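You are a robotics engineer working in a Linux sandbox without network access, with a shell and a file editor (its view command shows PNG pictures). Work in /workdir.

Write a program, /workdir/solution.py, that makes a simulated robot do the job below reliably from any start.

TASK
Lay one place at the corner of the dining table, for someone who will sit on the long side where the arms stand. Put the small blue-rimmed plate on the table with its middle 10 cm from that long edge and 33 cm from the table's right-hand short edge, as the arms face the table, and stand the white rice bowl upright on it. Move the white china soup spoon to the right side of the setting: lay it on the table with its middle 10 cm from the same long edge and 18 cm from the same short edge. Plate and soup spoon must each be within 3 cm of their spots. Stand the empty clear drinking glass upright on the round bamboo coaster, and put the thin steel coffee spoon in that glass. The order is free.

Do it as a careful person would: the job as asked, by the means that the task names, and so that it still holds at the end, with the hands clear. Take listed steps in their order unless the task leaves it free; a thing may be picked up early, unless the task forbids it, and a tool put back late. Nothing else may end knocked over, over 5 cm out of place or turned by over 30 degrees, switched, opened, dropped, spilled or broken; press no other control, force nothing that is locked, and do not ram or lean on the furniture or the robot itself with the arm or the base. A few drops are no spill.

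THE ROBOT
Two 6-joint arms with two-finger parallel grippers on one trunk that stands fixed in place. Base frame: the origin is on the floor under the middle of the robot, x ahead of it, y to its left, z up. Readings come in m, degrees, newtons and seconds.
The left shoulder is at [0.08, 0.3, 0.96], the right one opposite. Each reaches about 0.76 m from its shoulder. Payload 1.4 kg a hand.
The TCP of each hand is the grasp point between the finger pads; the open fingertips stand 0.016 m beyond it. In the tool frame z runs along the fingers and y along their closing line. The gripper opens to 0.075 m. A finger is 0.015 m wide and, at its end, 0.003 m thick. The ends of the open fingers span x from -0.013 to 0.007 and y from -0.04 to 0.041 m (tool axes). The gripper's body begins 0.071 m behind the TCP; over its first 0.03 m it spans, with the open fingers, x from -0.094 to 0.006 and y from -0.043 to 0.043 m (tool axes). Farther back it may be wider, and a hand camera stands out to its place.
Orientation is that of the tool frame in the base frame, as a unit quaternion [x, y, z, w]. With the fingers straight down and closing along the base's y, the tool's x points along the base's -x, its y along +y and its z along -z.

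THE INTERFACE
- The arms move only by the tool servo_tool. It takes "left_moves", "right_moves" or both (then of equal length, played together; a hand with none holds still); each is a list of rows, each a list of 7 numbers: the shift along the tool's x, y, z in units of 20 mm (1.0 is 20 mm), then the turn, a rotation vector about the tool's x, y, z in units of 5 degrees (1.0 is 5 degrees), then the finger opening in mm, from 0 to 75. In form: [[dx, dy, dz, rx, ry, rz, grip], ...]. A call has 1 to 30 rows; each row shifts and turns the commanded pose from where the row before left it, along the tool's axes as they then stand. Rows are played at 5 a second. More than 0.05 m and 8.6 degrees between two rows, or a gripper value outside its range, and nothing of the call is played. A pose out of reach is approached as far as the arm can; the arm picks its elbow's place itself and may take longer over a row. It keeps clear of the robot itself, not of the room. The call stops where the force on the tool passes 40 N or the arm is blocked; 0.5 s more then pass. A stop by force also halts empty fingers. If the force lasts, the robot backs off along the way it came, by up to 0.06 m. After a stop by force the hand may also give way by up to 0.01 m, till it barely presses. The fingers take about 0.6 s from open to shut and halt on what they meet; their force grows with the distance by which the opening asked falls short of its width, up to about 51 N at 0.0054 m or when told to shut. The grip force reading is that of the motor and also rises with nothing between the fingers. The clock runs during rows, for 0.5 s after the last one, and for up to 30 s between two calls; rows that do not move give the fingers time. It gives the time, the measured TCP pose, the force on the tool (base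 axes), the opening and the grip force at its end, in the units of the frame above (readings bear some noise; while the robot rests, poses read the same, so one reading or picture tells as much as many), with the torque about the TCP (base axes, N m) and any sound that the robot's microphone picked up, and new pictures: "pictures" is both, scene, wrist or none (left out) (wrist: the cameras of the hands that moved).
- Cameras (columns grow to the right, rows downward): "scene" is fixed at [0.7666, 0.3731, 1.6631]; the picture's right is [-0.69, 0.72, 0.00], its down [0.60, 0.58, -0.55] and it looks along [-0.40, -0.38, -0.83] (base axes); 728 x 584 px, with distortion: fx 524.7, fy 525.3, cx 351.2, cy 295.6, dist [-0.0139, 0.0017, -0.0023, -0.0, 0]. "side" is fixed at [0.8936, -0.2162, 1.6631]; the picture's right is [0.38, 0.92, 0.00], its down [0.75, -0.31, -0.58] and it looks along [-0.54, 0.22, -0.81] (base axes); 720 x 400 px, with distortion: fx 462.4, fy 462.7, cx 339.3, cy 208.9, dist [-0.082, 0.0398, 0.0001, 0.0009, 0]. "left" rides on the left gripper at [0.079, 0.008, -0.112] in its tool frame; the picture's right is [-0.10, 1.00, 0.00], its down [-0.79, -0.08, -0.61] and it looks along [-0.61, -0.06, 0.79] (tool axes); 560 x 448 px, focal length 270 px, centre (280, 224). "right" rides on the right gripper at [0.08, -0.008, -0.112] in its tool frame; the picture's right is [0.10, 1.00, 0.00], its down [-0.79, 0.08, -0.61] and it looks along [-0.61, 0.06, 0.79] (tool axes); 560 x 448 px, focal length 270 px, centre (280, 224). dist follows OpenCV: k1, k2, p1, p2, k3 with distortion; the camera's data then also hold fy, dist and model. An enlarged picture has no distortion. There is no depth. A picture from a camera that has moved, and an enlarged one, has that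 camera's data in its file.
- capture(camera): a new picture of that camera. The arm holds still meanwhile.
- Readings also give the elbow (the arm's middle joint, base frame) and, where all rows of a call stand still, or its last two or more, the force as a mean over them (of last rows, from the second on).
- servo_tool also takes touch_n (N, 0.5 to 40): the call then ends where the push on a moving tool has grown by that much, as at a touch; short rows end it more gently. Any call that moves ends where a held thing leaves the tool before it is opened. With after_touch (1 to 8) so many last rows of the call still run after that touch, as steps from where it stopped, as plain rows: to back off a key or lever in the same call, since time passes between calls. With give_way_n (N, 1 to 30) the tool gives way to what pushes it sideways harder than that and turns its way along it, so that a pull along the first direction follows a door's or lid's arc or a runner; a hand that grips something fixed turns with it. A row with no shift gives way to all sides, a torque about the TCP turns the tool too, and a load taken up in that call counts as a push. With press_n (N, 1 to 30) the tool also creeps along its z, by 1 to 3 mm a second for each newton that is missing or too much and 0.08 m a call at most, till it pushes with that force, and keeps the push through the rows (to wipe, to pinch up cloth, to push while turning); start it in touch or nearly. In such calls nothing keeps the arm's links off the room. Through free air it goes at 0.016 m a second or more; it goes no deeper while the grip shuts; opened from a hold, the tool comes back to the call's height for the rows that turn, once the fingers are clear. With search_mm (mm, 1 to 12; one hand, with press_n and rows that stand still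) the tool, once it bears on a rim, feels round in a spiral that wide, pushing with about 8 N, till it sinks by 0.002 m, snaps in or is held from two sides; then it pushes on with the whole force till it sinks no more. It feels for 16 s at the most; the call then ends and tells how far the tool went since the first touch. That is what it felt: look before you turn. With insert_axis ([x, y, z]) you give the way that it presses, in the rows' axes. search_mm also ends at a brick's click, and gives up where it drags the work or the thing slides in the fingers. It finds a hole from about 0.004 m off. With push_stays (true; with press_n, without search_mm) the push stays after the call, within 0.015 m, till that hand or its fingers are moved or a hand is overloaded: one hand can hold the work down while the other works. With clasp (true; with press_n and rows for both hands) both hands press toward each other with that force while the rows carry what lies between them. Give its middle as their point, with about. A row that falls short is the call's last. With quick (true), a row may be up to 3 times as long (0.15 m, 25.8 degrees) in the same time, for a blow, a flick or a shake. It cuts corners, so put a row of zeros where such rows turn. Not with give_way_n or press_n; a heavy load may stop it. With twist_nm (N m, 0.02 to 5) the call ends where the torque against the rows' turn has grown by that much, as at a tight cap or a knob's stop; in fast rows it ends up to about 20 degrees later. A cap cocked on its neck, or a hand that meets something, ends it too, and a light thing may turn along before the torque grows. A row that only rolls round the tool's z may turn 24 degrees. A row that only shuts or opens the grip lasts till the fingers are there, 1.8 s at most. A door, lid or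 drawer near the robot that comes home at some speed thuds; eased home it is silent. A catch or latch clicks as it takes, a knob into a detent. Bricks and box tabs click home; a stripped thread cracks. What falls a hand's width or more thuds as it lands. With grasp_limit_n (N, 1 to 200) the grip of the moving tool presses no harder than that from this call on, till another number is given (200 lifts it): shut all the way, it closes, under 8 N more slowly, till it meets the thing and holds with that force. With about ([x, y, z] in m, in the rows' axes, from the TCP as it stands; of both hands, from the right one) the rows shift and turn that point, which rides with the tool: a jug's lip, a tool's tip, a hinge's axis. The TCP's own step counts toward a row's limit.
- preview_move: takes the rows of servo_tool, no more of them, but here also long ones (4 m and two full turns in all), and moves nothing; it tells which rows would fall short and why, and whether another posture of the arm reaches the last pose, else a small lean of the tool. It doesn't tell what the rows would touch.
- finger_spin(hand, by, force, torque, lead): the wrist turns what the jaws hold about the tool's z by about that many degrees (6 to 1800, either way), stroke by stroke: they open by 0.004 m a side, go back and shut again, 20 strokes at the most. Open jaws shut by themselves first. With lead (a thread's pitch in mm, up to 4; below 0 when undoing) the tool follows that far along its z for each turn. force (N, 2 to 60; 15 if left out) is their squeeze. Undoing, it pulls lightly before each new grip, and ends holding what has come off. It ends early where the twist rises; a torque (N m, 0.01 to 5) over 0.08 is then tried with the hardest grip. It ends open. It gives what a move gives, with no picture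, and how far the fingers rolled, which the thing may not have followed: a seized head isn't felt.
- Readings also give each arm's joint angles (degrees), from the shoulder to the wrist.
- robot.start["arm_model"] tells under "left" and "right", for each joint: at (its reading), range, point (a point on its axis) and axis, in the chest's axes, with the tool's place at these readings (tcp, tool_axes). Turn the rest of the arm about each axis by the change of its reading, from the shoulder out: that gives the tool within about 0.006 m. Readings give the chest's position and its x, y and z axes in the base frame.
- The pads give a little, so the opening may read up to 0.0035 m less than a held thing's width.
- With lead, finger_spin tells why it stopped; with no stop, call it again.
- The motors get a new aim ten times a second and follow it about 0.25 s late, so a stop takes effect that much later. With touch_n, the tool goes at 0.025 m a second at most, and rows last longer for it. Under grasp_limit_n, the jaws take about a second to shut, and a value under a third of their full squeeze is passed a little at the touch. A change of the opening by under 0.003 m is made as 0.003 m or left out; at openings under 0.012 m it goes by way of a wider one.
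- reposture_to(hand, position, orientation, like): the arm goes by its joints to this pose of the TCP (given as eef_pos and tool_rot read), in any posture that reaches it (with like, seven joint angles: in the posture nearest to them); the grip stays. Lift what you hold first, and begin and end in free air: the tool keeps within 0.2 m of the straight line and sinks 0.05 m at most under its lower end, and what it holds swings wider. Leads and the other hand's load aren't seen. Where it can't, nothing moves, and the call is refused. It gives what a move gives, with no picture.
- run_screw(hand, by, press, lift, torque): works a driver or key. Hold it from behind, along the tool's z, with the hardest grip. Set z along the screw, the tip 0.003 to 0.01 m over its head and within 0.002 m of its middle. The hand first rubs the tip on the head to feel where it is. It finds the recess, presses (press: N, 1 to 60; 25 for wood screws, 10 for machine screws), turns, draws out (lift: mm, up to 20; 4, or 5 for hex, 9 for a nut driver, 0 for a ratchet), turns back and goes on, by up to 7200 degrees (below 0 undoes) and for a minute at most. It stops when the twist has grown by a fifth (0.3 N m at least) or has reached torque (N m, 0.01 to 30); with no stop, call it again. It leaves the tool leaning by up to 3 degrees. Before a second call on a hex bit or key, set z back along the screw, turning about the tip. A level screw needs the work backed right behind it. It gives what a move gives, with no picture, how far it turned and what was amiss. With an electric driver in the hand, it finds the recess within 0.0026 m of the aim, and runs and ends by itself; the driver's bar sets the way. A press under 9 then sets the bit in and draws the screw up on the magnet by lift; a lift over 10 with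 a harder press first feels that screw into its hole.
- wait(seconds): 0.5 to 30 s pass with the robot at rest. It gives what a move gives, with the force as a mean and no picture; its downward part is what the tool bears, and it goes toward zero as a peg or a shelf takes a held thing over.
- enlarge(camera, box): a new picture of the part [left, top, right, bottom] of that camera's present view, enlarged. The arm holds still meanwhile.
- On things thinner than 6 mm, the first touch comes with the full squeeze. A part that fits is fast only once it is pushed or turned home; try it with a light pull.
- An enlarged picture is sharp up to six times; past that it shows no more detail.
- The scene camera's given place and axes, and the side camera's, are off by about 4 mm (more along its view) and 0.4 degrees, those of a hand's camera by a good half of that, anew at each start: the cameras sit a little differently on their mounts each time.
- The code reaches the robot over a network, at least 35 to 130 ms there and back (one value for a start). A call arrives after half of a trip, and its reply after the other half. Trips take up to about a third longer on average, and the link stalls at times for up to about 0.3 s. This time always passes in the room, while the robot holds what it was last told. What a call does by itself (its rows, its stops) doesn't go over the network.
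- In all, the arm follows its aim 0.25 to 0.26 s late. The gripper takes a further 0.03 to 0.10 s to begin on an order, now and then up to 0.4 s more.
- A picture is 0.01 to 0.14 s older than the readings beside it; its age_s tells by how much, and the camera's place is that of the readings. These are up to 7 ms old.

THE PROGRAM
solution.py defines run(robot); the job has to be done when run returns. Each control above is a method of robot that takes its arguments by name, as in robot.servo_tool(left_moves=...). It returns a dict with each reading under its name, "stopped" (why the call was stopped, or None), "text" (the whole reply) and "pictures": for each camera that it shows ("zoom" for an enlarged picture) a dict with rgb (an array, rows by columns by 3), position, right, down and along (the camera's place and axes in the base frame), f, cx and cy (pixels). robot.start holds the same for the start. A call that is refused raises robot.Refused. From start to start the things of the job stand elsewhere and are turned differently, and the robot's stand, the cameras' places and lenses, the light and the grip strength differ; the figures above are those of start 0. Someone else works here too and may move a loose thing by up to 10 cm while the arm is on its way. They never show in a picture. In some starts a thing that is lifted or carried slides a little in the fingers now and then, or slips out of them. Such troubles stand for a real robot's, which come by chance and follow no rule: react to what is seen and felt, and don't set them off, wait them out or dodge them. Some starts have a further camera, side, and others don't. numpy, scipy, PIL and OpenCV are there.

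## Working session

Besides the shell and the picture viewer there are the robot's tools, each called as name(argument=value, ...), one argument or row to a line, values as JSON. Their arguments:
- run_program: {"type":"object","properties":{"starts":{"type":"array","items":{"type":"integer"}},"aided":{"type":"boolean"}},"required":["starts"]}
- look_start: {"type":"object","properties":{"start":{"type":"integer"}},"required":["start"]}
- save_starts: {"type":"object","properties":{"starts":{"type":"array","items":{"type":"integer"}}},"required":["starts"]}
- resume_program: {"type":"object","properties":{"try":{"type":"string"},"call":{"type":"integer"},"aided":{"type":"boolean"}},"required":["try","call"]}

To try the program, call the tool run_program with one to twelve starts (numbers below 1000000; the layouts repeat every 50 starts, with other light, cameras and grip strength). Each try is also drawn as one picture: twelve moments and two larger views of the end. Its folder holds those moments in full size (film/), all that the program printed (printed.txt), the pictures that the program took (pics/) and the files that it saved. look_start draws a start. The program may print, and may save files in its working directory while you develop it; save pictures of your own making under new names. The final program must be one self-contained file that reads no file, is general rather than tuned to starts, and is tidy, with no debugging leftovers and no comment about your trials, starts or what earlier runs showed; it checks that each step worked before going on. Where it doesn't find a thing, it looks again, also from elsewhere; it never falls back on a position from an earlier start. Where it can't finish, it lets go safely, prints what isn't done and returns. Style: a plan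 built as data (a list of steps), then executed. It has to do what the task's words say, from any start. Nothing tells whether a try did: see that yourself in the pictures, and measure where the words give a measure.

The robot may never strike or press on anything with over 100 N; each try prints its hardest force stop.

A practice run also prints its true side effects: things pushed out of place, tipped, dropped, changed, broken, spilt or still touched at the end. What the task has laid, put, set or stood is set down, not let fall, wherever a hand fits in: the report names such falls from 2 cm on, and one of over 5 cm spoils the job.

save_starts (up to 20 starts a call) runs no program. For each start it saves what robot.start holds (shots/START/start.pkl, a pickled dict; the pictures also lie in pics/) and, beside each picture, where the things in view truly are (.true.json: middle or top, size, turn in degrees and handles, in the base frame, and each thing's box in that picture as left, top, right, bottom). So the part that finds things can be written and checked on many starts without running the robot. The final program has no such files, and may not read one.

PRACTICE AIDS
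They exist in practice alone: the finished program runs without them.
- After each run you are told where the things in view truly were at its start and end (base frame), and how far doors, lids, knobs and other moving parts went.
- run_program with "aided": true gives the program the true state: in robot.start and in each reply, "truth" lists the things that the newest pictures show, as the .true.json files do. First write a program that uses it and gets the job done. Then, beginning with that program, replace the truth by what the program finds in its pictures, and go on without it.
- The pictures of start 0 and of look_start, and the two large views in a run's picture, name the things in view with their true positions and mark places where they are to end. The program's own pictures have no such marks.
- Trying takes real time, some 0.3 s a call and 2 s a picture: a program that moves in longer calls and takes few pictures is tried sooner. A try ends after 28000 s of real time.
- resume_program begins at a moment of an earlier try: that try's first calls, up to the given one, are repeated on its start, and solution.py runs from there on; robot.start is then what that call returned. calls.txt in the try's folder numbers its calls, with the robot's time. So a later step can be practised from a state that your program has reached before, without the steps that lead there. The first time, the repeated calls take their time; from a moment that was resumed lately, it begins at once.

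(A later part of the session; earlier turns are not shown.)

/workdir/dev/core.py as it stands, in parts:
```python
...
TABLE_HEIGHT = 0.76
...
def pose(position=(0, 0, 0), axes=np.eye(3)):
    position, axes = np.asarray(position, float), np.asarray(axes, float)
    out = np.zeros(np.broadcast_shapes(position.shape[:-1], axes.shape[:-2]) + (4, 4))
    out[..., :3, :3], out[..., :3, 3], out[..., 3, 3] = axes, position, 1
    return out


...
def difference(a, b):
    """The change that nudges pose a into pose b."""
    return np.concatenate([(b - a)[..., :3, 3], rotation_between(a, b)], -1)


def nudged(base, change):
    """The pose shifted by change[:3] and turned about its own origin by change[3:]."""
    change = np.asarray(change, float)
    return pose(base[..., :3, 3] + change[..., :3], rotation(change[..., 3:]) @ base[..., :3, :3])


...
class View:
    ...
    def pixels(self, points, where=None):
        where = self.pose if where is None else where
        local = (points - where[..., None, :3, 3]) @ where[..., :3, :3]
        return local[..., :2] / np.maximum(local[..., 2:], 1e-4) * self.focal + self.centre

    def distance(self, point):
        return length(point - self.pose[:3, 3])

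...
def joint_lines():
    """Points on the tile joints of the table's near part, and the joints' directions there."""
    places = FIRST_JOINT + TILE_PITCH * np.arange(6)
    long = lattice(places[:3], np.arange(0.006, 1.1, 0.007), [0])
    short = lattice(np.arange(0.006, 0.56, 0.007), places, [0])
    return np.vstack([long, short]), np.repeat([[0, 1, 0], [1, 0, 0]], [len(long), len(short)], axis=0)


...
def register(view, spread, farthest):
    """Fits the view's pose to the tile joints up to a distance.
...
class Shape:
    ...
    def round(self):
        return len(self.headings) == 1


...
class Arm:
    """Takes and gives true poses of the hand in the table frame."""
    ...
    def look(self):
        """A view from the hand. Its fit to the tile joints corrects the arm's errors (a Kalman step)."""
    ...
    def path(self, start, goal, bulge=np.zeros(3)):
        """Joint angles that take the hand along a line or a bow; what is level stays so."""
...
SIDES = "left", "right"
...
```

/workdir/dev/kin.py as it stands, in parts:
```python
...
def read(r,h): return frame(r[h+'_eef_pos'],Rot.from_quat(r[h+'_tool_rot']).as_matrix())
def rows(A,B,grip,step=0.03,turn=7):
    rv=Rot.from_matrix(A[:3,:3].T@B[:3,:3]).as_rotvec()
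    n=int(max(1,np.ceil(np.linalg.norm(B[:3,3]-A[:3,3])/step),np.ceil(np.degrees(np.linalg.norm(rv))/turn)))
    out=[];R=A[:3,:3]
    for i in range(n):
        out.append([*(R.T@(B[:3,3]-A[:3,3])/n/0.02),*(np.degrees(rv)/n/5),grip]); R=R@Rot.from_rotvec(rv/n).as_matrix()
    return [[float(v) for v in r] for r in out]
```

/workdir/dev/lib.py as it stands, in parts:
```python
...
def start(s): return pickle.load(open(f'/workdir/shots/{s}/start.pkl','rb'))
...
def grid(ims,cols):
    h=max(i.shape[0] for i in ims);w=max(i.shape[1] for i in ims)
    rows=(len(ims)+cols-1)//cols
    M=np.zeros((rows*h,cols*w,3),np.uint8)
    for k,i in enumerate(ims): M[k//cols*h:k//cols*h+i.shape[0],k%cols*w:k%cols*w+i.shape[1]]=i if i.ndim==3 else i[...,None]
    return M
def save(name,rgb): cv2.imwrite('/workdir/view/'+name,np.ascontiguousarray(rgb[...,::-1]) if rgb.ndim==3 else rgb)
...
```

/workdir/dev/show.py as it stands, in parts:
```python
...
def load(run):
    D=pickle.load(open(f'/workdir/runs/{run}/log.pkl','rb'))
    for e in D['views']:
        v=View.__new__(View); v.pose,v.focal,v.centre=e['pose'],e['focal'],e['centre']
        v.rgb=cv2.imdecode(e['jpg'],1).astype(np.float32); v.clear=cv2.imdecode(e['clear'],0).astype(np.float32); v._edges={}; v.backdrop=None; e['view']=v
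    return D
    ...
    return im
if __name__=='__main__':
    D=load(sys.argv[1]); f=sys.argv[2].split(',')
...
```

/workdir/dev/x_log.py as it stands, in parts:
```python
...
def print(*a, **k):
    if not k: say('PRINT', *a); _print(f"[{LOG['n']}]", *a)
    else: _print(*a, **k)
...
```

View /workdir/view/g.png

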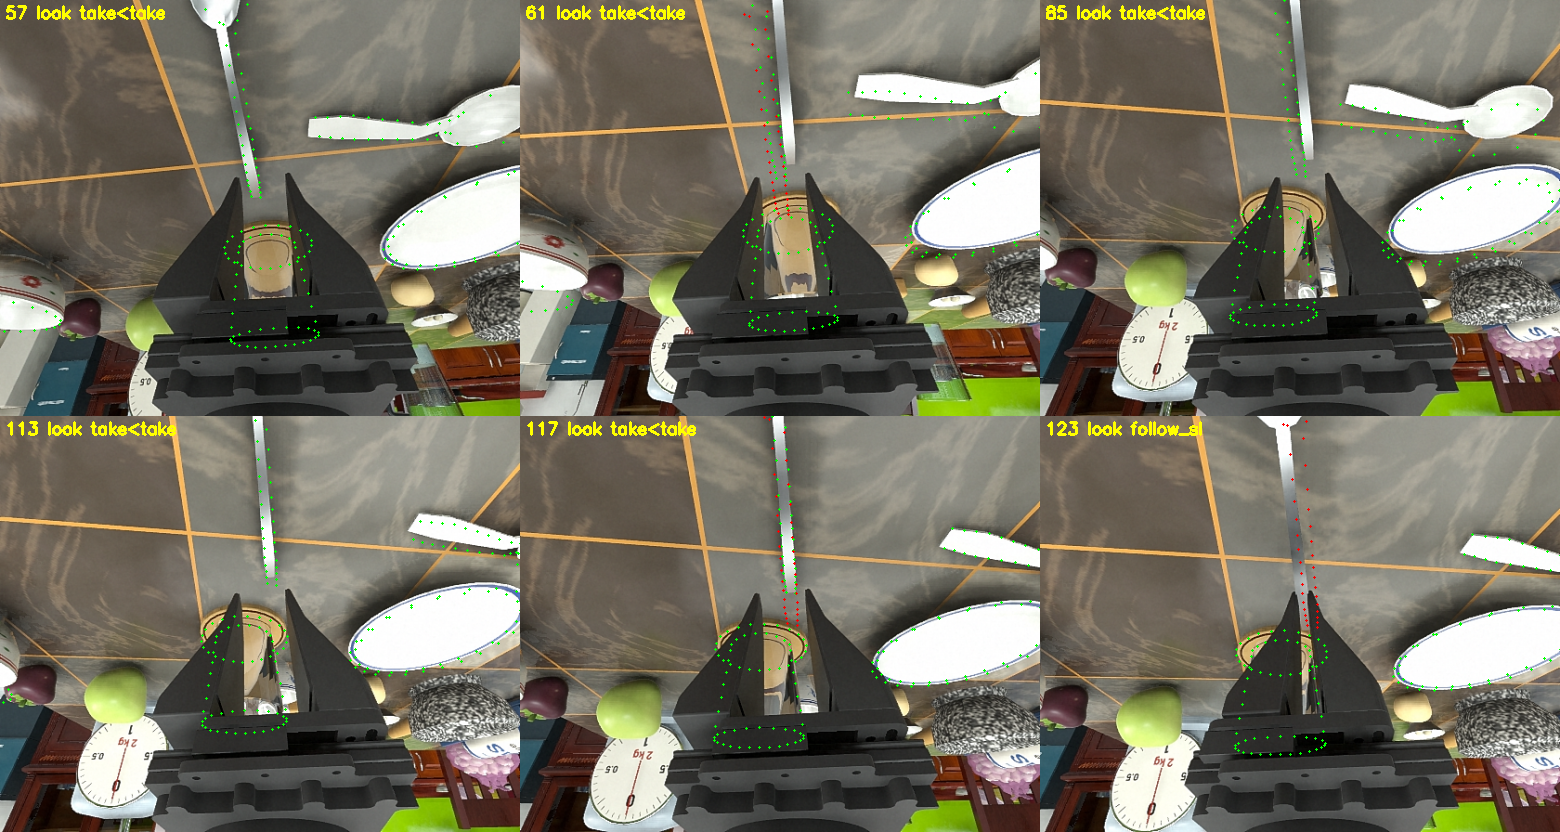

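```bash
cd /workdir && ls runs/043_start1047 runs/043_start1047/pics | head -30; sed -n '54,64p' runs/043_start1047/calls.txt | cut -c1-200; cat dev/core.py; cat > /tmp/r57.py <<'E'
import sys; sys.path.insert(0,'/workdir/dev')
from show import *
np.set_printoptions(precision=2,suppress=True,linewidth=200)
D=load('043_start1047')
e=[e for e in D['views'] if e['n']==57][0]; v=e['view']
post=v.pose.copy()
prior=nudged(post,-np.r_[np.array([-6.6,3.5,-13.6])*1e-3,np.radians([2,.9,0])])
ims=[]
pts,_=joint_lines()
def dr(where):
    im=v.rgb.astype(np.uint8).copy()
    im=cv2.resize(im,None,fx=1.4,fy=1.4)
    for p in v.pixels(pts[v.distance(pts)<.6],where): cv2.circle(im,tuple(np.clip((p+.5)*1.4-.5,-9e3,9e3).round().astype(int).tolist()),1,(0,255,0),-1)
    return im
ims+= [dr(prior),dr(post)]
for s in (.002,.004,.008):
    v.pose=prior
    c,C,n=register(v,np.diag([s]*3+[s*3]*3)**2,.6); print(s,c[:3]*1e3,np.degrees(c[3:]),n)
lib.save('g.png',lib.grid(ims,2))
E
python /tmp/r57.py
```

```text
runs/043_start1047:
calls.txt
film
film.png
log.pkl
log.txt
pics
printed.txt
solution.py

runs/043_start1047/pics:
000_left.json
000_left.png
000_right.json
000_right.png
000_scene.json
000_scene.png
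000_side.json
000_side.png
005_zoom.json
005_zoom.png
006_zoom.json
006_zoom.png
008_left.json
008_left.png
011_left.json
011_left.png
015_right.json
015_right.png
017_right.json
54 72.6 s enlarge
55 75.7 s servo_tool
56 80.2 s servo_tool
57 80.3 s capture
58 80.6 s enlarge
59 80.8 s enlarge
60 82.6 s servo_tool
61 82.8 s capture
62 85.2 s servo_tool
63 86.5 s servo_tool
64 87.8 s servo_tool
"""Lays one place at the corner of the dining table.

PLAN, near the end, lists the steps. Before each move the program surveys the table: it finds the
things by their outlines in the pictures, and takes a step as done only when it sees the result.
It then chooses a hand, a grip and a route for the first open step, watches the load on the way
and sets it down by touch. A thing that slips or is moved is sought again and its step repeated.

Lengths are in metres. Poses are in the table frame: its origin is the near right corner of the
table's top, x runs away from the arms and y to their left. The joints between the table's tiles
tell where each camera, and so each hand, truly is.
"""

import itertools
from collections import Counter
from copy import copy
from dataclasses import dataclass, replace
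from functools import cached_property

import cv2
import numpy as np
from scipy.fft import fft2, ifft2
from scipy.ndimage import gaussian_filter1d
from scipy.optimize import least_squares
from scipy.spatial.transform import Rotation

# The table: its height, and its tile joints (first one from each edge, then their pitch).
TABLE_HEIGHT = 0.76
FIRST_JOINT, TILE_PITCH = 0.12, 0.195
WORK_AREA = ((-0.02, 0.33), (-0.02, 0.85))    # the ranges of x and y in which the things are sought
UP = np.array([0.0, 0.0, 1.0])


class Trouble(Exception):
    """A part of the work could not be carried through."""


# ---------------------------------------------------------------------------------------------
# Geometry. Poses are 4 x 4 matrices, single or stacked.
# ---------------------------------------------------------------------------------------------

def pose(position=(0, 0, 0), axes=np.eye(3)):
    position, axes = np.asarray(position, float), np.asarray(axes, float)
    out = np.zeros(np.broadcast_shapes(position.shape[:-1], axes.shape[:-2]) + (4, 4))
    out[..., :3, :3], out[..., :3, 3], out[..., 3, 3] = axes, position, 1
    return out


def rotation(vector):
    vector = np.asarray(vector, float)
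    return Rotation.from_rotvec(vector.reshape(-1, 3)).as_matrix().reshape(vector.shape + (3,))


def turn(axis, degrees):
    return rotation(np.radians(degrees)[..., None] * np.eye(3)["xyz".index(axis)])


def aimed(azimuth, tilt, roll=0):
    """The tool's axes with its fingers tilted from straight down toward the azimuth, then rolled."""
    return turn("z", azimuth) @ turn("y", 180 - tilt) @ turn("z", roll)


def rotation_between(a, b):
    """The rotation vector, in the common frame, that turns pose a's axes into pose b's."""
    return Rotation.from_matrix(b[..., :3, :3] @ np.swapaxes(a[..., :3, :3], -1, -2)).as_rotvec()


def difference(a, b):
    """The change that nudges pose a into pose b."""
    return np.concatenate([(b - a)[..., :3, 3], rotation_between(a, b)], -1)


def nudged(base, change):
    """The pose shifted by change[:3] and turned about its own origin by change[3:]."""
    change = np.asarray(change, float)
    return pose(base[..., :3, 3] + change[..., :3], rotation(change[..., 3:]) @ base[..., :3, :3])


def shifted(base, shift):
    return pose(base[..., :3, 3] + shift, base[..., :3, :3])


def place(poses, points):
    """Points (m, 3) of a body at each of the poses."""
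    return points @ np.swapaxes(poses[..., :3, :3], -1, -2) + poses[..., None, :3, 3]


def inverse(poses):
    return np.linalg.inv(poses)


def heading(vector):
    return np.degrees(np.arctan2(vector[..., 1], vector[..., 0]))


def length(vector):
    return np.linalg.norm(vector, axis=-1)


def unit(vector):
    return vector / (length(vector)[..., None] + 1e-12)


def lattice(*axes):
    return np.stack(np.meshgrid(*axes, indexing="ij"), -1).reshape(-1, len(axes))


def batches(items, size):
    return [items[first:first + size] for first in range(0, len(items), size)]


def nearest_rotation(matrix):
    u, _, v = np.linalg.svd(np.asarray(matrix, float))
    return u @ v


def polyline(corners, spacing):
    corners = np.asarray(corners, float)
    legs = [np.linspace(a, b, int(np.ceil(length(b - a) / spacing)), endpoint=False)
            for a, b in zip(corners, corners[1:])]
    return np.vstack(legs + [corners[-1:]])


def ring(radius, z, count=48, start=0, end=360):
    angle = np.radians(np.linspace(start, end, count + 1))
    return np.c_[np.c_[np.cos(angle), np.sin(angle)] * radius, np.full(count + 1, z)]


# ---------------------------------------------------------------------------------------------
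# Pictures, and where they were taken from
# ---------------------------------------------------------------------------------------------

CHANNELS = {
    "white": lambda rgb: rgb.min(-1),
    "grey": lambda rgb: rgb.mean(-1),
    "blue": lambda rgb: rgb[..., 2] - rgb[..., 0],
    "orange": lambda rgb: rgb[..., 0] - rgb[..., 2],
    "joint": lambda rgb: rgb[..., 0] - 0.7 * rgb[..., 1] - 0.3 * rgb[..., 2],
}


def camera_pose(picture):
    axes = np.transpose([picture["right"], picture["down"], picture["along"]])
    return pose(picture["position"], nearest_rotation(axes))


def sample(image, pixels):
    """The image's values at the pixels (..., 2); zero outside it."""
    flat = np.clip(pixels, -9, 9999).astype(np.float32).reshape(-1, 2)
    rows = np.resize(flat, (-(-len(flat) // 1024), 1024, 2))
    values = cv2.remap(image, rows, None, cv2.INTER_LINEAR)
    return values.reshape((-1,) + image.shape[2:])[:len(flat)].reshape(pixels.shape[:-1] + image.shape[2:])


def edge_field(image, blur, contrast):
    """The image's gradient, saturating towards length 1 above the contrast (levels a pixel)."""
    smooth = cv2.GaussianBlur(image, (0, 0), blur)
    gradient = np.dstack([cv2.Sobel(smooth, cv2.CV_32F, 1, 0), cv2.Sobel(smooth, cv2.CV_32F, 0, 1)]) / 8
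    return gradient / np.sqrt((gradient ** 2).sum(-1, keepdims=True) + contrast ** 2)


class View:
    """An undistorted picture with the pose of its camera."""

    def __init__(self, picture, where):
        self.pose = where
        self.focal = np.array([picture["f"], picture.get("fy", picture["f"])])
        self.centre = np.array([picture["cx"], picture["cy"]]) - 0.5
        self.rgb = picture["rgb"].astype(np.float32)
        self.clear = np.ones(self.rgb.shape[:2], np.float32)
        if "dist" in picture:
            lens = np.diag([*self.focal, 1.0])
            lens[:2, 2] = self.centre
            self.rgb, self.clear = (cv2.undistort(image, lens, np.array(picture["dist"], float))
                                    for image in (self.rgb, self.clear))
            self.clear = cv2.erode(np.floor(self.clear + 0.01), np.ones((7, 7)))
        self.backdrop, self._edges = None, {}

    def against(self, backdrop):
        """A copy that leaves out the edges of the backdrop, which is an older view of the same part."""
        view = copy(self)
        view.clear, view.backdrop, view._edges = self.clear.copy(), backdrop, {}
        return view

    def pixels(self, points, where=None):
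        where = self.pose if where is None else where
        local = (points - where[..., None, :3, 3]) @ where[..., :3, :3]
        return local[..., :2] / np.maximum(local[..., 2:], 1e-4) * self.focal + self.centre

    def distance(self, point):
        return length(point - self.pose[:3, 3])

    def hide(self, points):
        """Leaves out the part of the picture that a body with these corners covers."""
        hull = cv2.convexHull(np.clip(self.pixels(points), -5000, 5000).astype(np.int32))
        cv2.fillConvexPoly(self.clear, hull, 0)
        cv2.polylines(self.clear, [hull], True, 0, 7)

    def edges(self, channel, blur, contrast):
        key = channel, blur, contrast
        if key not in self._edges:
            image, share = CHANNELS[channel](self.rgb), self.clear
            field = edge_field(image, blur, contrast)
            if self.backdrop:
                new = edge_field(image - CHANNELS[channel](self.backdrop.rgb), blur, contrast)
                share = share * np.minimum(length(new) / (length(field) + 1e-6), 1)
            self._edges[key] = field * share[..., None]
        return self._edges[key]

    def top_view(self, image, xs, ys, z):
        """The image as it lies on the level plane at height z; rows follow x, columns y."""
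        return sample(image, self.pixels(lattice(xs, ys, [z]))).reshape(len(xs), len(ys), *image.shape[2:])

    @cached_property
    def joints(self):
        """How much each pixel looks like a thin orange tile joint."""
        orange = cv2.GaussianBlur(CHANNELS["joint"](self.rgb), (0, 0), 0.8)
        disc = cv2.getStructuringElement(cv2.MORPH_ELLIPSE, (15, 15))
        return cv2.morphologyEx(orange, cv2.MORPH_TOPHAT, disc) * self.clear


def joint_lines():
    """Points on the tile joints of the table's near part, and the joints' directions there."""
    places = FIRST_JOINT + TILE_PITCH * np.arange(6)
    long = lattice(places[:3], np.arange(0.006, 1.1, 0.007), [0])
    short = lattice(np.arange(0.006, 0.56, 0.007), places, [0])
    return np.vstack([long, short]), np.repeat([[0, 1, 0], [1, 0, 0]], [len(long), len(short)], axis=0)


def joint_phases(views):
    """The x and y, within one pitch, of a corner that fits the tile joints. The views are in the base frame."""
    raster = np.arange(0.25, 1.0, 0.002), np.arange(-0.8, 0.7, 0.002)
    ridges = sum(np.clip(view.top_view(view.joints, *raster, TABLE_HEIGHT), 0, 25) for view in views)
    phases, found = np.arange(0, TILE_PITCH, 0.001), []
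    for axis, places in enumerate(raster):
        profile = gaussian_filter1d(ridges.sum(1 - axis), 1.5) - gaussian_filter1d(ridges.sum(1 - axis), 5)
        joints = phases[:, None] + FIRST_JOINT + TILE_PITCH * np.arange(-6, 6)
        found.append(phases[np.interp(joints, places, profile, 0, 0).sum(1).argmax()])
    return np.array(found)


def corner_contrast(view, corner):
    """How much warmer in colour the tile at the corner is than what lies beyond its two outer sides."""
    def warmth(at):
        pixels = view.pixels(lattice(*[np.arange(0.015, FIRST_JOINT - 0.01, 0.005)] * 2, [0]) + [*at, TABLE_HEIGHT])
        seen = sample(view.clear, pixels) > 0.99
        return np.median(CHANNELS["orange"](sample(view.rgb, pixels)[seen])) if seen.any() else 0, seen.mean()

    inside, inside_seen = warmth(corner)
    return sum((inside - outside) * min(inside_seen, outside_seen, 0.3)
               for outside, outside_seen in map(warmth, corner - FIRST_JOINT * np.eye(2)))


def find_corner(fixed, from_hands):
    """The table's near right corner (x, y), from views whose poses are in the base frame."""
    corners = joint_phases(fixed) + TILE_PITCH * lattice(np.arange(3), np.arange(-4, 0))
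    return max(corners, key=lambda corner: sum(corner_contrast(view, corner) for view in fixed + from_hands))


def register(view, spread, farthest):
    """Fits the view's pose to the tile joints up to a distance.

    spread is the covariance of the present pose's error. Returns the change of the pose, the
    covariance that remains and the number of joint points that fit.
    """
    points, directions = joint_lines()
    margin, distance = np.abs(view.pixels(points) - view.centre) - view.centre, view.distance(points)
    keep = (margin < 30).all(1) & (distance > 0.07) & (distance < farthest)
    points, directions, distance = points[keep], directions[keep], distance[keep]
    if len(points) < 2:
        return np.zeros(6), spread, 0
    first, root = view.pose, np.linalg.cholesky(spread)

    guesses = np.random.default_rng(0).normal(0, 1.3, (8000, 6)) @ root.T
    ridge = cv2.GaussianBlur(np.clip(view.joints - 8, 0, 20), (0, 0), 3)
    scores = [sample(ridge, view.pixels(points[::2], nudged(first, batch))) @ (1 / distance[::2])
              for batch in batches(guesses, 500)]
    change = guesses[np.concatenate(scores).argmax()]

    def misfit(change):
        return ((view.pixels(points[found], nudged(first, change)) - seen) * normals[found]).sum(1)

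    def residuals(change):
        error = misfit(change)
        return np.r_[np.sign(error) * scale * np.sqrt(np.log1p((error / scale) ** 2)), np.linalg.solve(root, change)]

    for span in (10, 5, 3):
        now = nudged(first, change)
        pixels = view.pixels(points, now)
        normals = unit(view.pixels(points + 1e-3 * directions, now) - pixels)[:, ::-1] * [-1, 1]
        steps = np.arange(-span - 5, span + 5.1, 0.5)
        across = pixels[:, None] + steps[:, None] * normals[:, None]
        profiles = sample(view.joints, across)
        best = np.where(np.abs(steps) <= span, profiles, 0).argmax(1)
        peak = profiles[np.arange(len(points)), best]
        found = (peak > 14) & (sample(view.clear, across).min(1) > 0.5)
        weights = np.maximum(profiles - peak[:, None] / 2, 0) * (np.abs(steps - steps[best, None]) <= 6)
        offsets = weights[found] @ steps / weights[found].sum(1)
        seen, scale = pixels[found] + offsets[:, None] * normals[found], max(0.5, span / 8)
        solution = least_squares(residuals, change, x_scale=np.sqrt(np.diag(spread)))
        change = solution.x
    return change, inverse(solution.jac.T @ solution.jac), int((np.abs(misfit(change)) < 1).sum())


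# ---------------------------------------------------------------------------------------------
# The things, and finding them. A thing's frame lies on the table under its middle; a spoon's
# x runs from the handle to the bowl.
# ---------------------------------------------------------------------------------------------

@dataclass
class Stroke:
    """A piece of outline, anticlockwise from above. The channel rises inward (sign 1), falls
    inward (-1) or just changes (0)."""
    points: np.ndarray
    channel: str
    sign: int = 1
    weight: float = 1.0


@dataclass
class Shape:
    outline: list
    level: float                 # height of the outline's most telling part
    columns: np.ndarray          # the room it takes: upright cylinders (x, y, radius, top)
    headings: tuple = (0,)       # the ways it can be turned that look different
    contrast: float = 10.0
    sure: float = 0.5            # the match from which one picture counts as showing it
    faces_camera: bool = False   # the outline is a silhouette, given for a camera along x
    foot: float = 0.0            # the radius that it stands on
    floor: float = 0.0           # the height at which it bears another thing

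    @property
    def round(self):
< truncated lines 374-1189 >
...ces(scene, name, own):
    """The thing's own place and free ones on the table, the nearer to that the cheaper."""
    x, y, headings = lattice([0.09, 0.13], np.arange(0.09, 0.66, 0.04), np.arange(0, 360, 20)).T
    poses = pose(np.c_[x, y, np.zeros(len(x))], turn("z", headings)) @ (ON_ITS_BACK if on_its_back(own) else pose())
    poses = np.vstack([own[None], poses[gap(thing_balls(name), poses, scene.obstacles(name)) > EASY_GAP]])
    return Places(poses, 2 * apart(poses, own))


def plan_move(scene, name, places):
    """The next move that brings the thing to the places: straight there, or by a spare place."""
    direct = best_move(scene, name, places)
    if direct and direct.cost < 3.5:
        return direct
    spare = spare_places(scene, name, scene.things[name])
    onward = np.min([hold_costs(arm, name, spare.poses, HOVER, scene.obstacles(name)) + GRIPS[name].costs
                     + put_costs(scene, arm, name, places).min(0) for arm in scene.arms], axis=(0, 2))
    spare.costs = spare.costs + onward + 1
    moves = [move for move in (direct, best_move(scene, name, spare)) if move]
    return min(moves, key=lambda move: move.cost, default=None)


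def clear_the_way(scene, name, places):
    """A move that takes aside the thing which keeps the named one from the places, or None."""
    for other, where in scene.things.items():
        if other in (name, places.support) or other not in GRIPS or on_end(where):
            continue
        wanted = best_move(scene, name, places, (other,))
        if wanted:
            spare = spare_places(scene, other, where)
            room = np.minimum(apart(spare.poses, wanted.source), apart(spare.poses, wanted.target))
            spare.costs = spare.costs + penalty(room, 0.15, 0.25)
            move = best_move(scene, other, spare)
            if move:
                return move
    return None


def route(arm, goal, obstacles):
    """Legs of joint angles to the goal: as low and straight as leaves enough room, and with a load
    not along the table's edge."""
    start, body = arm.hand, arm.balls(arm.opening)
    if arm.load:
        held = thing_balls(arm.load.name)
        body = np.vstack([body, balls(place(inverse(arm.load.hand), held[:, :3]), held[:, 3])])
    obstacles = np.vstack([obstacles, TABLE])

    def from_edge(hands):
        return (hands @ inverse(arm.load.hand))[:, :2, 3].min() if arm.load else np.inf

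    at_ends = gaps(body, np.array([start, goal]), obstacles).min(1) - 0.002
    wanted, needed = np.minimum(at_ends, 0.015 if arm.load else 0.03), np.minimum(at_ends, LEAST_GAP)
    inland = min(from_edge(np.array([start, goal])) - 0.002, 0.05)
    sideways, inward = unit(np.cross((goal - start)[:3, 3], UP)), unit((arm.base - start[:3, 3]) * [1, 1, 0])
    options = lattice([0, 0.015, 0.03, 0.05, 0.07, 0.1, 0.14, 0.2], np.arange(-0.15, 0.151, 0.03), [0, 0.07])
    best, least_lack = None, np.inf
    for rise, bow, pull in options[np.argsort(np.abs(options) @ [5, 1, 2], kind="stable")]:
        height = min(start[2, 3], goal[2, 3]) + rise
        up, over = (shifted(end, max(0, height - end[2, 3]) * UP) for end in (start, goal))
        legs = [arm.path(*leg) for leg in ((start, up), (up, over, bow * sideways + pull * inward), (over, goal))
                if not np.allclose(*leg[:2])]
        angles = np.vstack(legs or [arm.angles])
        least_margin = min(np.radians(2), arm.linkage.margin(angles[[0, -1]]).min() - 1e-3)
        if arm.linkage.margin(angles).min() < least_margin:
            continue
        hands = arm.hand_at(angles)
        room = gaps(body, hands, obstacles).min(1)
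        lack = max(*(wanted - room), inland - from_edge(hands))
        if lack <= 0:
            return legs
        if lack < least_lack and (room >= needed).all():
            best, least_lack = legs, lack
    if best is None:
        raise Trouble(f"no clear way for the {arm.side} hand")
    return best


# ---------------------------------------------------------------------------------------------
# Handling the things
# ---------------------------------------------------------------------------------------------

# Where the hands look from (x, y, azimuth, tilt): at first, and if that has not been enough.
LOOKOUTS = [
    {"left": [(0.03, 0.6, -10, 20), (0.06, 0.48, -35, 50)], "right": [(0.03, 0.1, 10, 20), (0.06, 0.24, 35, 50)]},
    {"left": [(0.1, 0.68, 0, 35), (0, 0.46, -30, 25)], "right": [(0.1, 0.06, 10, 35), (0, 0.26, 30, 25)]},
]
EMPTY = 0.0005    # the most that the opening reads with nothing between the fingers
MOST_MOVES, MOST_TRIES, MOST_STRETCHES = 32, 10, 16


def travel(arm, goal, obstacles, pace=BRISK):
    for leg in route(arm, goal, obstacles):
        arm.follow(leg[1:], pace)


def park(scene, arm):
    """Takes the open hand up and out of the cameras' way."""
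    outward = 22 if arm.side == "left" else -22
    goal = pose(arm.base + turn("z", outward) @ [0.27, 0, 0.1], aimed(outward, 20))
    if length((arm.hand - goal)[:3, 3]) < 0.02:
        return
    rises = shifted(arm.hand, np.outer(np.arange(0.13 - arm.hand[2, 3], 0.005, -0.01), UP))
    rises = [rise for rise in rises if arm.margin(rise) > 0]
    if rises:
        arm.go(rises[0], STEADY)
    arm.opening = FULLY_OPEN
    travel(arm, goal, np.vstack([scene.obstacles(), ANYTHING]))


def look_from_above(scene, arm, lookouts):
    views = []
    for x, y, azimuth, tilt in lookouts:
        travel(arm, pose([x, y, 0.19], aimed(azimuth, tilt)), np.vstack([scene.obstacles(), ANYTHING]))
        views.append(arm.look())
    park(scene, arm)
    return views


def survey(scene):
    """Sees whether all things are where they should be, and seeks those that are not."""
    scene.backdrops = scene.zoom()
    for name, where in list(scene.things.items()):
        if not on_end(where) and not scene.confirm(name, scene.backdrops):
            scene.forget(name)
    from_hands = []
    for lookouts in LOOKOUTS:
        if len(scene.things) < len(SHAPES):
            from_hands += [view for arm in scene.arms for view in look_from_above(scene, arm, lookouts[arm.side])]
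            scene.seek_missing(scene.zoom() + from_hands)


def feel_hold(arm):
    if arm.width < GRIPS[arm.load.name].widths[0]:
        raise Trouble(f"the {arm.load.name} has slipped from the hand")


def follow_slide(scene, arm, fixed):
    """Looks whether the load has slid between the fingers. If it has, the hand makes up for it."""
    feel_hold(arm)
    if not SHAPES[arm.load.name].round:    # the table's and the fingers' edges look much like a handle's
        fixed = [without_hand(view.against(old), arm.hand, arm.width) for view, old in zip(fixed, scene.backdrops)]
    views = [arm.look()], fixed
    expected, grip = arm.hand @ inverse(arm.load.hand), slid_grip(arm.load.name, views, arm.hand, arm.load.hand)
    if grip is not None:
        arm.load.hand = grip
        arm.go(expected @ grip)
    return grip is not None


def take(scene, move):
    """Nears the thing, checking twice that it is still there, grips it and lifts it clear."""
    arm, name, grips = move.arm, move.name, GRIPS[move.name]
    grip, way_out = grips.hands[move.grip], grips.exits[move.grip]
    scene.tries.update([name, (name, arm.side, move.grip)])
    arm.grip(grips.opening)
    travel(arm, move.source @ shifted(grip, way_out), scene.obstacles())
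    if not scene.confirm(name, [arm.look()] + scene.zoom(surroundings(move.source, 0.1))):
        raise Trouble(f"the {name} is no longer in its place")
    source = pose(scene.things[name][:3, 3], (move.source if SHAPES[name].round else scene.things[name])[:3, :3])
    arm.load = Load(name, move.grip, grip, source)
    near = source @ shifted(grip, 0.6 * way_out)
    arm.go(near)
    arm.settle(near)
    if not scene.shows(name, [arm.look()]) and not scene.shows(name, scene.zoom(surroundings(source, 0.1))):
        raise Trouble(f"the {name} is no longer in its place")
    arm.go(shifted(source @ grip, -grips.press * UP))
    arm.grip(0, grasp_limit_n=grips.squeeze)
    scene.forget(name)
    if not grips.widths[0] <= arm.width <= grips.widths[1]:
        raise Trouble(f"the fingers have not closed on the {name} as they should")
    arm.load.weight = grips.weight
    above = shifted(source @ grip, HOVER * UP)
    arm.go(above)
    arm.settle(above, 0.004)


def let_go(scene, arm):
    """Opens the hand and backs it away from the thing."""
    grips, load = GRIPS[arm.load.name], arm.load
    if load.name == "coffee spoon" and "glass" in scene.things:
        where = arm.hand @ inverse(load.hand)
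        scene.spoon_over_glass = on_end(where) and apart(where, scene.things["glass"]) < 2 * GLASS_RADIUS
    arm.relax()
    arm.grip(grips.opening)
    arm.load = None
    arm.go(shifted(arm.hand, (arm.hand @ inverse(load.hand))[:3, :3] @ grips.exits[load.grip]))


def set_down(scene, arm, target):
    """Lowers the thing until it sinks no more, and lets it go."""
    arm.go(shifted(target @ arm.load.hand, -0.002 * UP))
    for _ in range(6):
        if arm.press(0.01) < 0.0055:
            break
    if not on_end(target):
        scene.things[arm.load.name] = target
    let_go(scene, arm)


def put(scene, arm, target, places):
    """Carries the load stretch by stretch, by a new route if it slides or a thing is moved, and sets it down."""
    above, stretches = shifted(target, places.drop * UP), None
    for _ in range(MOST_STRETCHES):
        views = scene.zoom()
        slid, moved = follow_slide(scene, arm, views), scene.notice_moves(views)
        if moved and not still_fits(scene, arm, target, places):
            raise Trouble(f"the place for the {arm.load.name} has changed")
        if stretches is None or slid or moved:
            legs = route(arm, above @ arm.load.hand, scene.obstacles())
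            stretches = [part for leg in legs for part in np.array_split(leg[1:], len(leg) // 25 + 1)]
        if not stretches:
            arm.settle(above @ arm.load.hand)
            feel_hold(arm)
            return set_down(scene, arm, target)
        arm.follow(stretches.pop(0), STEADY)
    raise Trouble(f"the {arm.load.name} keeps sliding in the hand")


def put_aside(scene, arm):
    """Puts the load on a free place or, if that has failed twice, straight down."""
    load = arm.load
    load.attempts += 1
    if load.attempts <= 2:
        places = spare_places(scene, load.name, load.origin)
        put(scene, arm, places.poses[put_costs(scene, arm, load.name, places)[:, load.grip].argmin()], places)
    else:
        below = shifted(arm.hand @ inverse(load.hand), np.outer(np.arange(0, -0.4, -0.002), UP))
        room = gap(thing_balls(load.name), below, np.vstack([scene.obstacles(), TABLE]))
        set_down(scene, arm, below[np.argmax(room < 0.002)])


def free_hand(scene, arm):
    """Ends whatever the hand is at, safely, and parks it."""
    if arm.load and arm.load.weight and arm.width > EMPTY:
        put_aside(scene, arm)
    elif arm.load:
        let_go(scene, arm)
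    park(scene, arm)


# ---------------------------------------------------------------------------------------------
# The plan
# ---------------------------------------------------------------------------------------------

@dataclass
class Lay:
    """Lay the thing on the table with its middle at the spot, pointing away from the edge."""
    name: str
    spot: tuple
    support = None

    def __str__(self):
        return f"lay the {self.name} {100 * self.spot[0]:.0f} cm and {100 * self.spot[1]:.0f} cm from the edges"

    def places(self, scene):
        headings = np.arange(-180, 180, 6)
        costs = np.zeros(len(headings)) if SHAPES[self.name].round else np.abs(headings) / 60
        return Places(turned_about(pose([*self.spot, 0]), headings), costs)

    def holds(self, scene):
        return apart(scene.things[self.name], pose([*self.spot, 0])) < 0.018


@dataclass
class Stand:
    """Stand the thing upright in the middle of the support."""
    name: str
    support: str

    def __str__(self):
        return f"stand the {self.name} on the {self.support}"

    def places(self, scene):
        middle = pose([*scene.things[self.support][:2, 3], SHAPES[self.support].floor])
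        return Places(turned_about(middle, np.arange(0, 360, 6)), np.zeros(60), self.support)

    def holds(self, scene):
        return apart(scene.things[self.name], scene.things[self.support]) < 0.013


@dataclass
class Insert:
    """Put the spoon into the support, its bowl down and its handle leaning away from the hand."""
    name: str
    support: str

    def __str__(self):
        return f"put the {self.name} in the {self.support}"

    def places(self, scene):
        headings, leans = lattice(np.arange(0, 360, 6), [-12, -6, 0, 6, 12]).T
        roll = 0 if on_its_back(scene.things[self.name]) else 180
        tips = np.c_[-0.04 * np.sin(np.radians(leans)), np.zeros(len(leans)), np.full(len(leans), GLASS_FLOOR)]
        poses = turned_about(pose(scene.things[self.support][:3, 3]), headings) \
            @ pose(tips, turn("y", 90 + leans) @ turn("x", roll)) @ pose([-0.075, 0, -0.003])
        return Places(poses, (12 - leans) / 20, self.support, GLASS_RIM - GLASS_FLOOR + 0.035)

    def holds(self, scene):
        return on_end(scene.things[self.name])


PLAN = [
    Stand("glass", "coaster"),
    Insert("coffee spoon", "glass"),
    Lay("soup spoon", (0.10, 0.18)),
    Lay("plate", (0.10, 0.33)),
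    Stand("bowl", "plate"),
]


def in_view(scene, step):
    return all(name in scene.things for name in (step.name, step.support) if name)


def open_steps(scene):
    return [step for step in PLAN if not (in_view(scene, step) and step.holds(scene))]


def next_move(scene):
    """The move for the first open step that can be done, else one that makes room for a step."""
    steps = open_steps(scene)
    ready = [step for step in steps if in_view(scene, step) and scene.tries[step.name] < MOST_TRIES
             and step.support not in [other.name for other in steps]]
    moves = (planner(scene, step.name, step.places(scene)) for planner in (plan_move, clear_the_way) for step in ready)
    return next(filter(None, moves), None)


def run(robot):
    """Works through the plan. After the last move, three more rounds only free the hands and look."""
    scene = Scene(robot)
    for number in range(MOST_MOVES + 3):
        try:
            for arm in scene.arms:
                free_hand(scene, arm)
            survey(scene)
            move = next_move(scene) if number < MOST_MOVES else None
            if move is None:
                break
            take(scene, move)
            put(scene, move.arm, move.target, move.places)
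        except (Trouble, robot.Refused) as trouble:
            print(trouble)
    print("\n".join(f"Not done: {step}" for step in open_steps(scene)) or "The place is laid.")
0.002 [-1.83  9.74 -6.25] [0.49 1.02 0.28] 31
0.004 [-8.13  6.17 -5.8 ] [ 1.93  2.09 -0.24] 119
0.008 [-8.11  6.21 -5.72] [ 1.92  2.11 -0.25] 118
```

View /workdir/view/g.png

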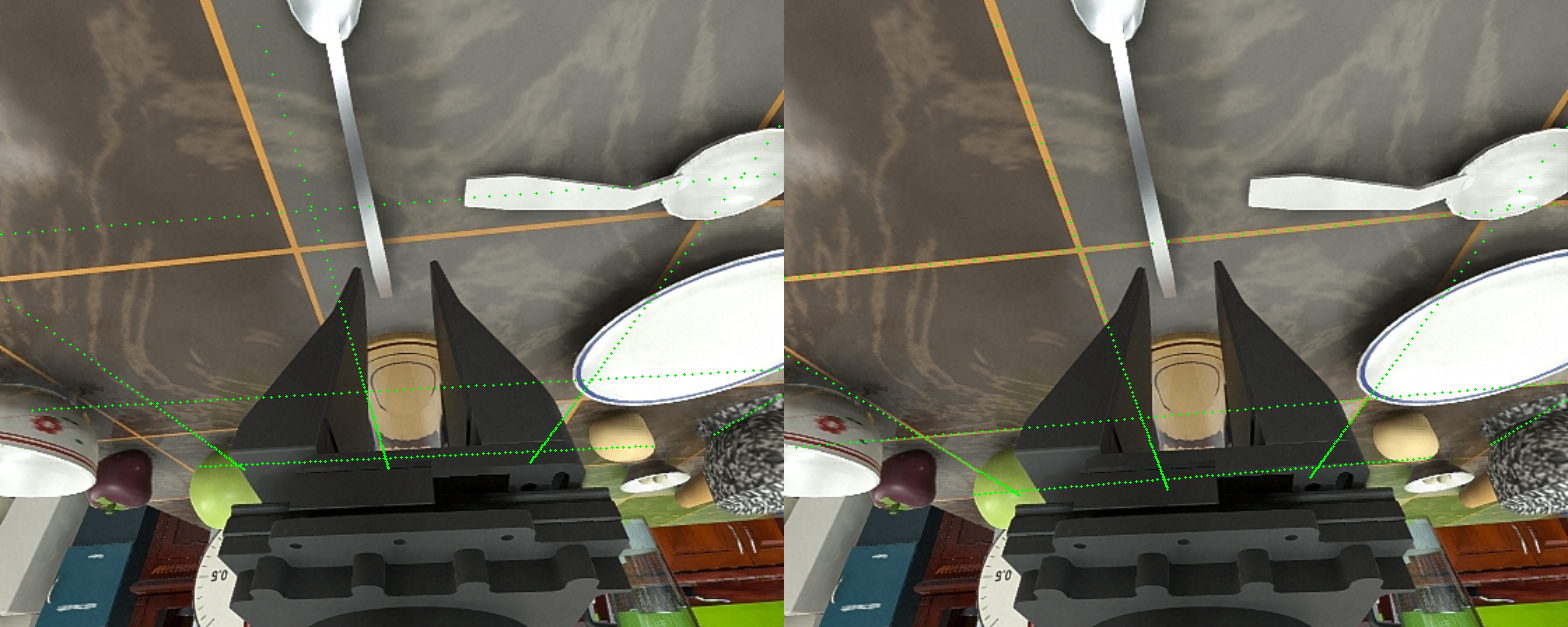

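save_starts(
  starts=[1047],
)

```text
shots/1047: start.pkl, pics/000_scene.true.json, pics/000_right.true.json, pics/000_left.true.json, pics/000_side.true.json
```

```bash
cd /workdir && cat dev/build.py | head -30; sed -n 1,40p parts/7_scene.py; python - <<'E'
import glob,os
R=[f.split('/')[1] for f in sorted(glob.glob('runs/*/log.pkl'))]
ok=[r for r in R if r>='015' and os.path.exists('shots/'+r.split('start')[1])]
print(len(R),len(ok)); print(' '.join(ok))
E
```

```text
import glob,sys
src=''.join(open(f).read() for f in sorted(glob.glob('/workdir/parts/[0-9]*.py')))
open('/workdir/dev/core.py','w').write(src)
if len(sys.argv)>1:
    extra=''.join(open(f).read() for f in sys.argv[1:] if f!='final')
    open('/workdir/solution.py','w').write(src+extra)
# ---------------------------------------------------------------------------------------------
# What is known about the table
# ---------------------------------------------------------------------------------------------

SIDES = "left", "right"
FIXED_SPREAD = np.diag([0.008] * 3 + [0.01] * 3) ** 2    # of a fixed camera's given pose
SUPPORTS = {"glass": "coaster", "bowl": "plate"}
FARTHEST_SHIFT = 0.13    # by which a thing may be moved while a hand is on its way
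# Obstacles are upright cylinders (x, y, radius, top). Beyond the coaster, the table is
# taken by other things, and farther back by tall ones.
TABLE = np.array([(0, 0, 9, 0)])
FAR_SIDE = np.array([(9.297, 0.4, 9, 0.07), (9.42, 0.4, 9, 0.25)])
ANYTHING = np.array([(0, 0, 9, GLASS_RIM + COASTER_TOP)])


def columns(name, where):
    own = SHAPES[name].columns
    tops = place(where, own[:, [0, 1, 3]])
    return np.c_[tops[:, :2], own[:, 2], tops[:, 2]]


def apart(a, b):
    return length((a - b)[..., :2, 3])


def surroundings(where, reach):
    return where[:3, 3] + lattice([-reach, reach], [-reach, reach], [0, 0.1])


class Scene:
    """The arms, the fixed cameras and the things' poses, all in the table frame."""

    def __init__(self, robot):
        self.robot = robot
        pictures = robot.start["pictures"]
        self.cameras = {name: View(pictures[name], camera_pose(pictures[name]))
                        for name in ("scene", "side") if name in pictures}
        from_hands = [without_hand(View(pictures[side], camera_pose(pictures[side])), tool_pose(robot.start, side),
                                   FULLY_OPEN) for side in SIDES]
        to_table = pose([*-find_corner(list(self.cameras.values()), from_hands), -TABLE_HEIGHT])
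120 73
015_start16 015_start21 015_start22 015_start23 015_start24 015_start25 015_start26 015_start27 015_start28 015_start29 015_start30 015_start31 019_start20 019_start27 019_start29 019_start30 019_start32 019_start33 019_start34 019_start7 020_start35 020_start36 020_start37 020_start38 020_start39 021_start12001 021_start3005 021_start39 021_start4009 023_start12001 024_start12001 025_start1002 027_start1002 028_start2017 028_start2021 028_start2023 034_start2021 034_start3000 034_start3002 034_start3003 034_start3004 034_start3005 034_start3006 034_start3008 034_start3009 034_start3010 034_start4036 035_start21 035_start3007 035_start3011 035_start3012 035_start3013 035_start3014 035_start3015 035_start3016 035_start3017 035_start3018 035_start3019 035_start4026 036_start3020 036_start3022 036_start3023 036_start3024 036_start3025 036_start3027 036_start3028 036_start3029 036_start3030 036_start3031 036_start3032 036_start3033 043_start1047 043_start3029
```

```bash
cd /workdir
cat > dev/t_kalman.py <<'E'
import sys,re,glob,os,pickle,time; sys.path.insert(0,'/workdir/dev')
import core
from show import *
from types import SimpleNamespace
np.set_printoptions(precision=1,suppress=True,linewidth=200)
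def looks(run):
    D=pickle.load(open(f'/workdir/runs/{run}/log.pkl','rb')); txt=open(f'/workdir/runs/{run}/log.txt').read()
    corner=np.array(re.search(r'corner \[([^\]]*)\]',txt)[1].split(),float)/1e3
    side={int(m[1]):{'l':'left','r':'right'}[m[2]] for m in re.finditer(r'\[\s*(\d+)\s+[\d.]+\] ([lr]) look ',txt)}
    out=[]
    for e in D['views']:
        if not e['tag'].startswith('look') or e['n'] not in side: continue
        s=side[e['n']]; S=[x for x in D['sends'] if x['side']==s and x['n']<e['n']]
        if S: out.append((e['n'],s,S[-1]['q'],e['hands'][s][2],e))
    return corner,out
def replay(run,look):
    corner,L=looks(run); start=pickle.load(open(f"/workdir/shots/{run.split('start')[1]}/start.pkl",'rb'))
    robot=SimpleNamespace(start=start); arms={s:Arm(robot,s,pose([*-corner,-TABLE_HEIGHT])) for s in SIDES}; res=[]
    for n,s,q,w,e in L:
        a=arms[s]; a.angles,a.width=q,w
        pic=dict(rgb=cv2.imdecode(e['jpg'],1),f=e['focal'][0],cx=e['centre'][0]+.5,cy=e['centre'][1]+.5)
        robot.capture=lambda camera: {'pictures':{s:pic}}
        before=a.hand; t=time.process_time(); v=look(a); c,C,k=LAST[0]
        res.append((n,s,k,c,difference(before,a.hand),a.hand,time.process_time()-t))
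    return res
LAST=[None]
def spy(f):
    def g(*a):
        r=f(*a); LAST[0]=r; return r
    return g
if __name__=='__main__':
    tag=sys.argv[1]; core.register=spy(core.register); out={}
    for run in sys.argv[2:]:
        out[run]=replay(run,Arm.look)
    pickle.dump(out,open(f'/tmp/kal_{tag}.pkl','wb'))
    if len(out)<3:
        for run,res in out.items():
            for n,s,k,c,d,H,t in res[:24]: print(run,n,s[0],k,c[:3]*1e3,np.degrees(c[3:]),f'{t:.2f}s')
E
python dev/build.py; time python dev/t_kalman.py x 043_start1047
```

```text
043_start1047 7 l 249 [ 1.9 -1.2  0.1] [-0.1  4.3  2. ] 0.09s
043_start1047 9 l 159 [ 0.1  1.9 -3.5] [ 0.   0.4 -0.1] 0.05s
043_start1047 12 r 132 [-2.1  4.8 -1.4] [ 1.1  1.2 -2.4] 0.05s
043_start1047 14 r 183 [ 1.4 -1.1 -1.7] [-0.4  0.4  0.1] 0.05s
043_start1047 20 r 107 [-0.4  0.5 -0.4] [ 0.1  0.  -0. ] 0.05s
043_start1047 24 r 106 [-0.1  0.5  0.3] [ 0.1 -0.   0. ] 0.05s
043_start1047 30 r 99 [-0.1  0.4 -0.4] [-0.1  0.   0. ] 0.08s
043_start1047 34 r 102 [-0.5  0.  -0.8] [-0.1  0.2  0.1] 0.09s
043_start1047 38 r 105 [-0.2  0.2 -0.5] [-0.1  0.2 -0.1] 0.07s
043_start1047 42 r 98 [ 0.2 -0.6 -0.6] [-0.2  0.1 -0.1] 0.05s
043_start1047 57 l 99 [ -6.6   3.5 -13.6] [ 2.   0.9 -0. ] 0.10s
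043_start1047 61 l 27 [0.9 1.7 4.2] [ 0.6 -0.4  0.1] 0.10s
043_start1047 72 l 264 [ 1.4 -1.1 -0. ] [-0.3 -0.3 -0.4] 0.09s
043_start1047 74 l 140 [ 0.7 -0.3  0.4] [-0.3 -0.1  0.3] 0.05s
043_start1047 77 r 151 [-0.5 -0.1  0.7] [ 0.1 -0.1  0.1] 0.05s
043_start1047 79 r 164 [ 0.2 -0.4 -0.4] [-0.1 -0.   0. ] 0.05s
043_start1047 85 l 15 [0.6 0.3 1.9] [ 0.1 -0.1 -0. ] 0.12s
043_start1047 89 l 8 [ 0.5 -0.5  1.6] [ 0.1 -0.2 -0.1] 0.12s
043_start1047 100 l 264 [-0.4 -1.1 -0.5] [-0.2 -0.  -0.1] 0.09s
043_start1047 102 l 145 [ 0.4  0.  -0.1] [-0.2 -0.   0.2] 0.05s
043_start1047 105 r 156 [-0.2 -0.   0.4] [ 0.  -0.1  0.1] 0.05s
043_start1047 107 r 164 [-0.5 -0.1 -1. ] [-0.1  0.1  0.1] 0.05s
043_start1047 113 l 43 [ 2.2 -6.3  5.4] [-0.2 -0.5 -0.5] 0.15s
043_start1047 117 l 82 [ 6.1 -3.3  7.7] [-0.6 -0.2  0.2] 0.10s
real	0m4.192s
user	0m3.908s
sys	0m0.519s
```

```bash
cd /workdir && cp -r parts /tmp/parts_043 && RUNS=$(python - <<'E'
import glob,os
R=[f.split('/')[1] for f in sorted(glob.glob('runs/*/log.pkl'))]
print(' '.join(r for r in R if r>='015' and os.path.exists('shots/'+r.split('start')[1]) and r[:3] not in('023','024','027') and r!='028_start2021'))
E
); echo $RUNS > /tmp/kalruns; time python dev/t_kalman.py base $RUNS; cat > /tmp/cmp.py <<'E'
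import pickle,sys,numpy as np
np.set_printoptions(precision=1,suppress=True,linewidth=200)
A,B=(pickle.load(open(f'/tmp/kal_{t}.pkl','rb')) for t in sys.argv[1:3])
lim=float(sys.argv[3]) if len(sys.argv)>3 else 1.5
k=[];ch=[];rows=[]
for run in B:
    cnt={'left':0,'right':0}
    for a,b in zip(A[run],B[run]):
        cnt[a[1]]+=1
        k.append((a[2],b[2],a[6],b[6])); d=np.linalg.norm((a[5]-b[5])[:3,3])*1e3
        if cnt[a[1]]>2: ch.append((np.linalg.norm(a[3][:3])*1e3,np.linalg.norm(b[3][:3])*1e3))
        if d>lim: rows.append(f'{run} {a[0]} {a[1][0]} fit {a[2]}->{b[2]} ch {a[3][:3]*1e3} -> {b[3][:3]*1e3} hand diff {d:.1f}')
k=np.array(k);ch=np.array(ch); print(len(k),'mean fit/time',k.mean(0).round(2).tolist(),'better',(k[:,1]>k[:,0]+8).sum(),'worse',(k[:,1]<k[:,0]-8).sum(),'change mean',ch.mean(0).round(3).tolist(),'p99',np.percentile(ch,99,0).round(2).tolist(), 'low fits',(k[:,:2]<20).sum(0))
print(len(rows)); print('\n'.join(rows[:40]))
E
python /tmp/cmp.py base base
```

```text
2804 mean fit/time [109.93, 109.93, 0.05, 0.05] better 0 worse 0 change mean [1.017, 1.017] p99 [4.16, 4.16] low fits [84 84]
0

real	2m41.561s
user	2m39.424s
sys	0m5.108s
```

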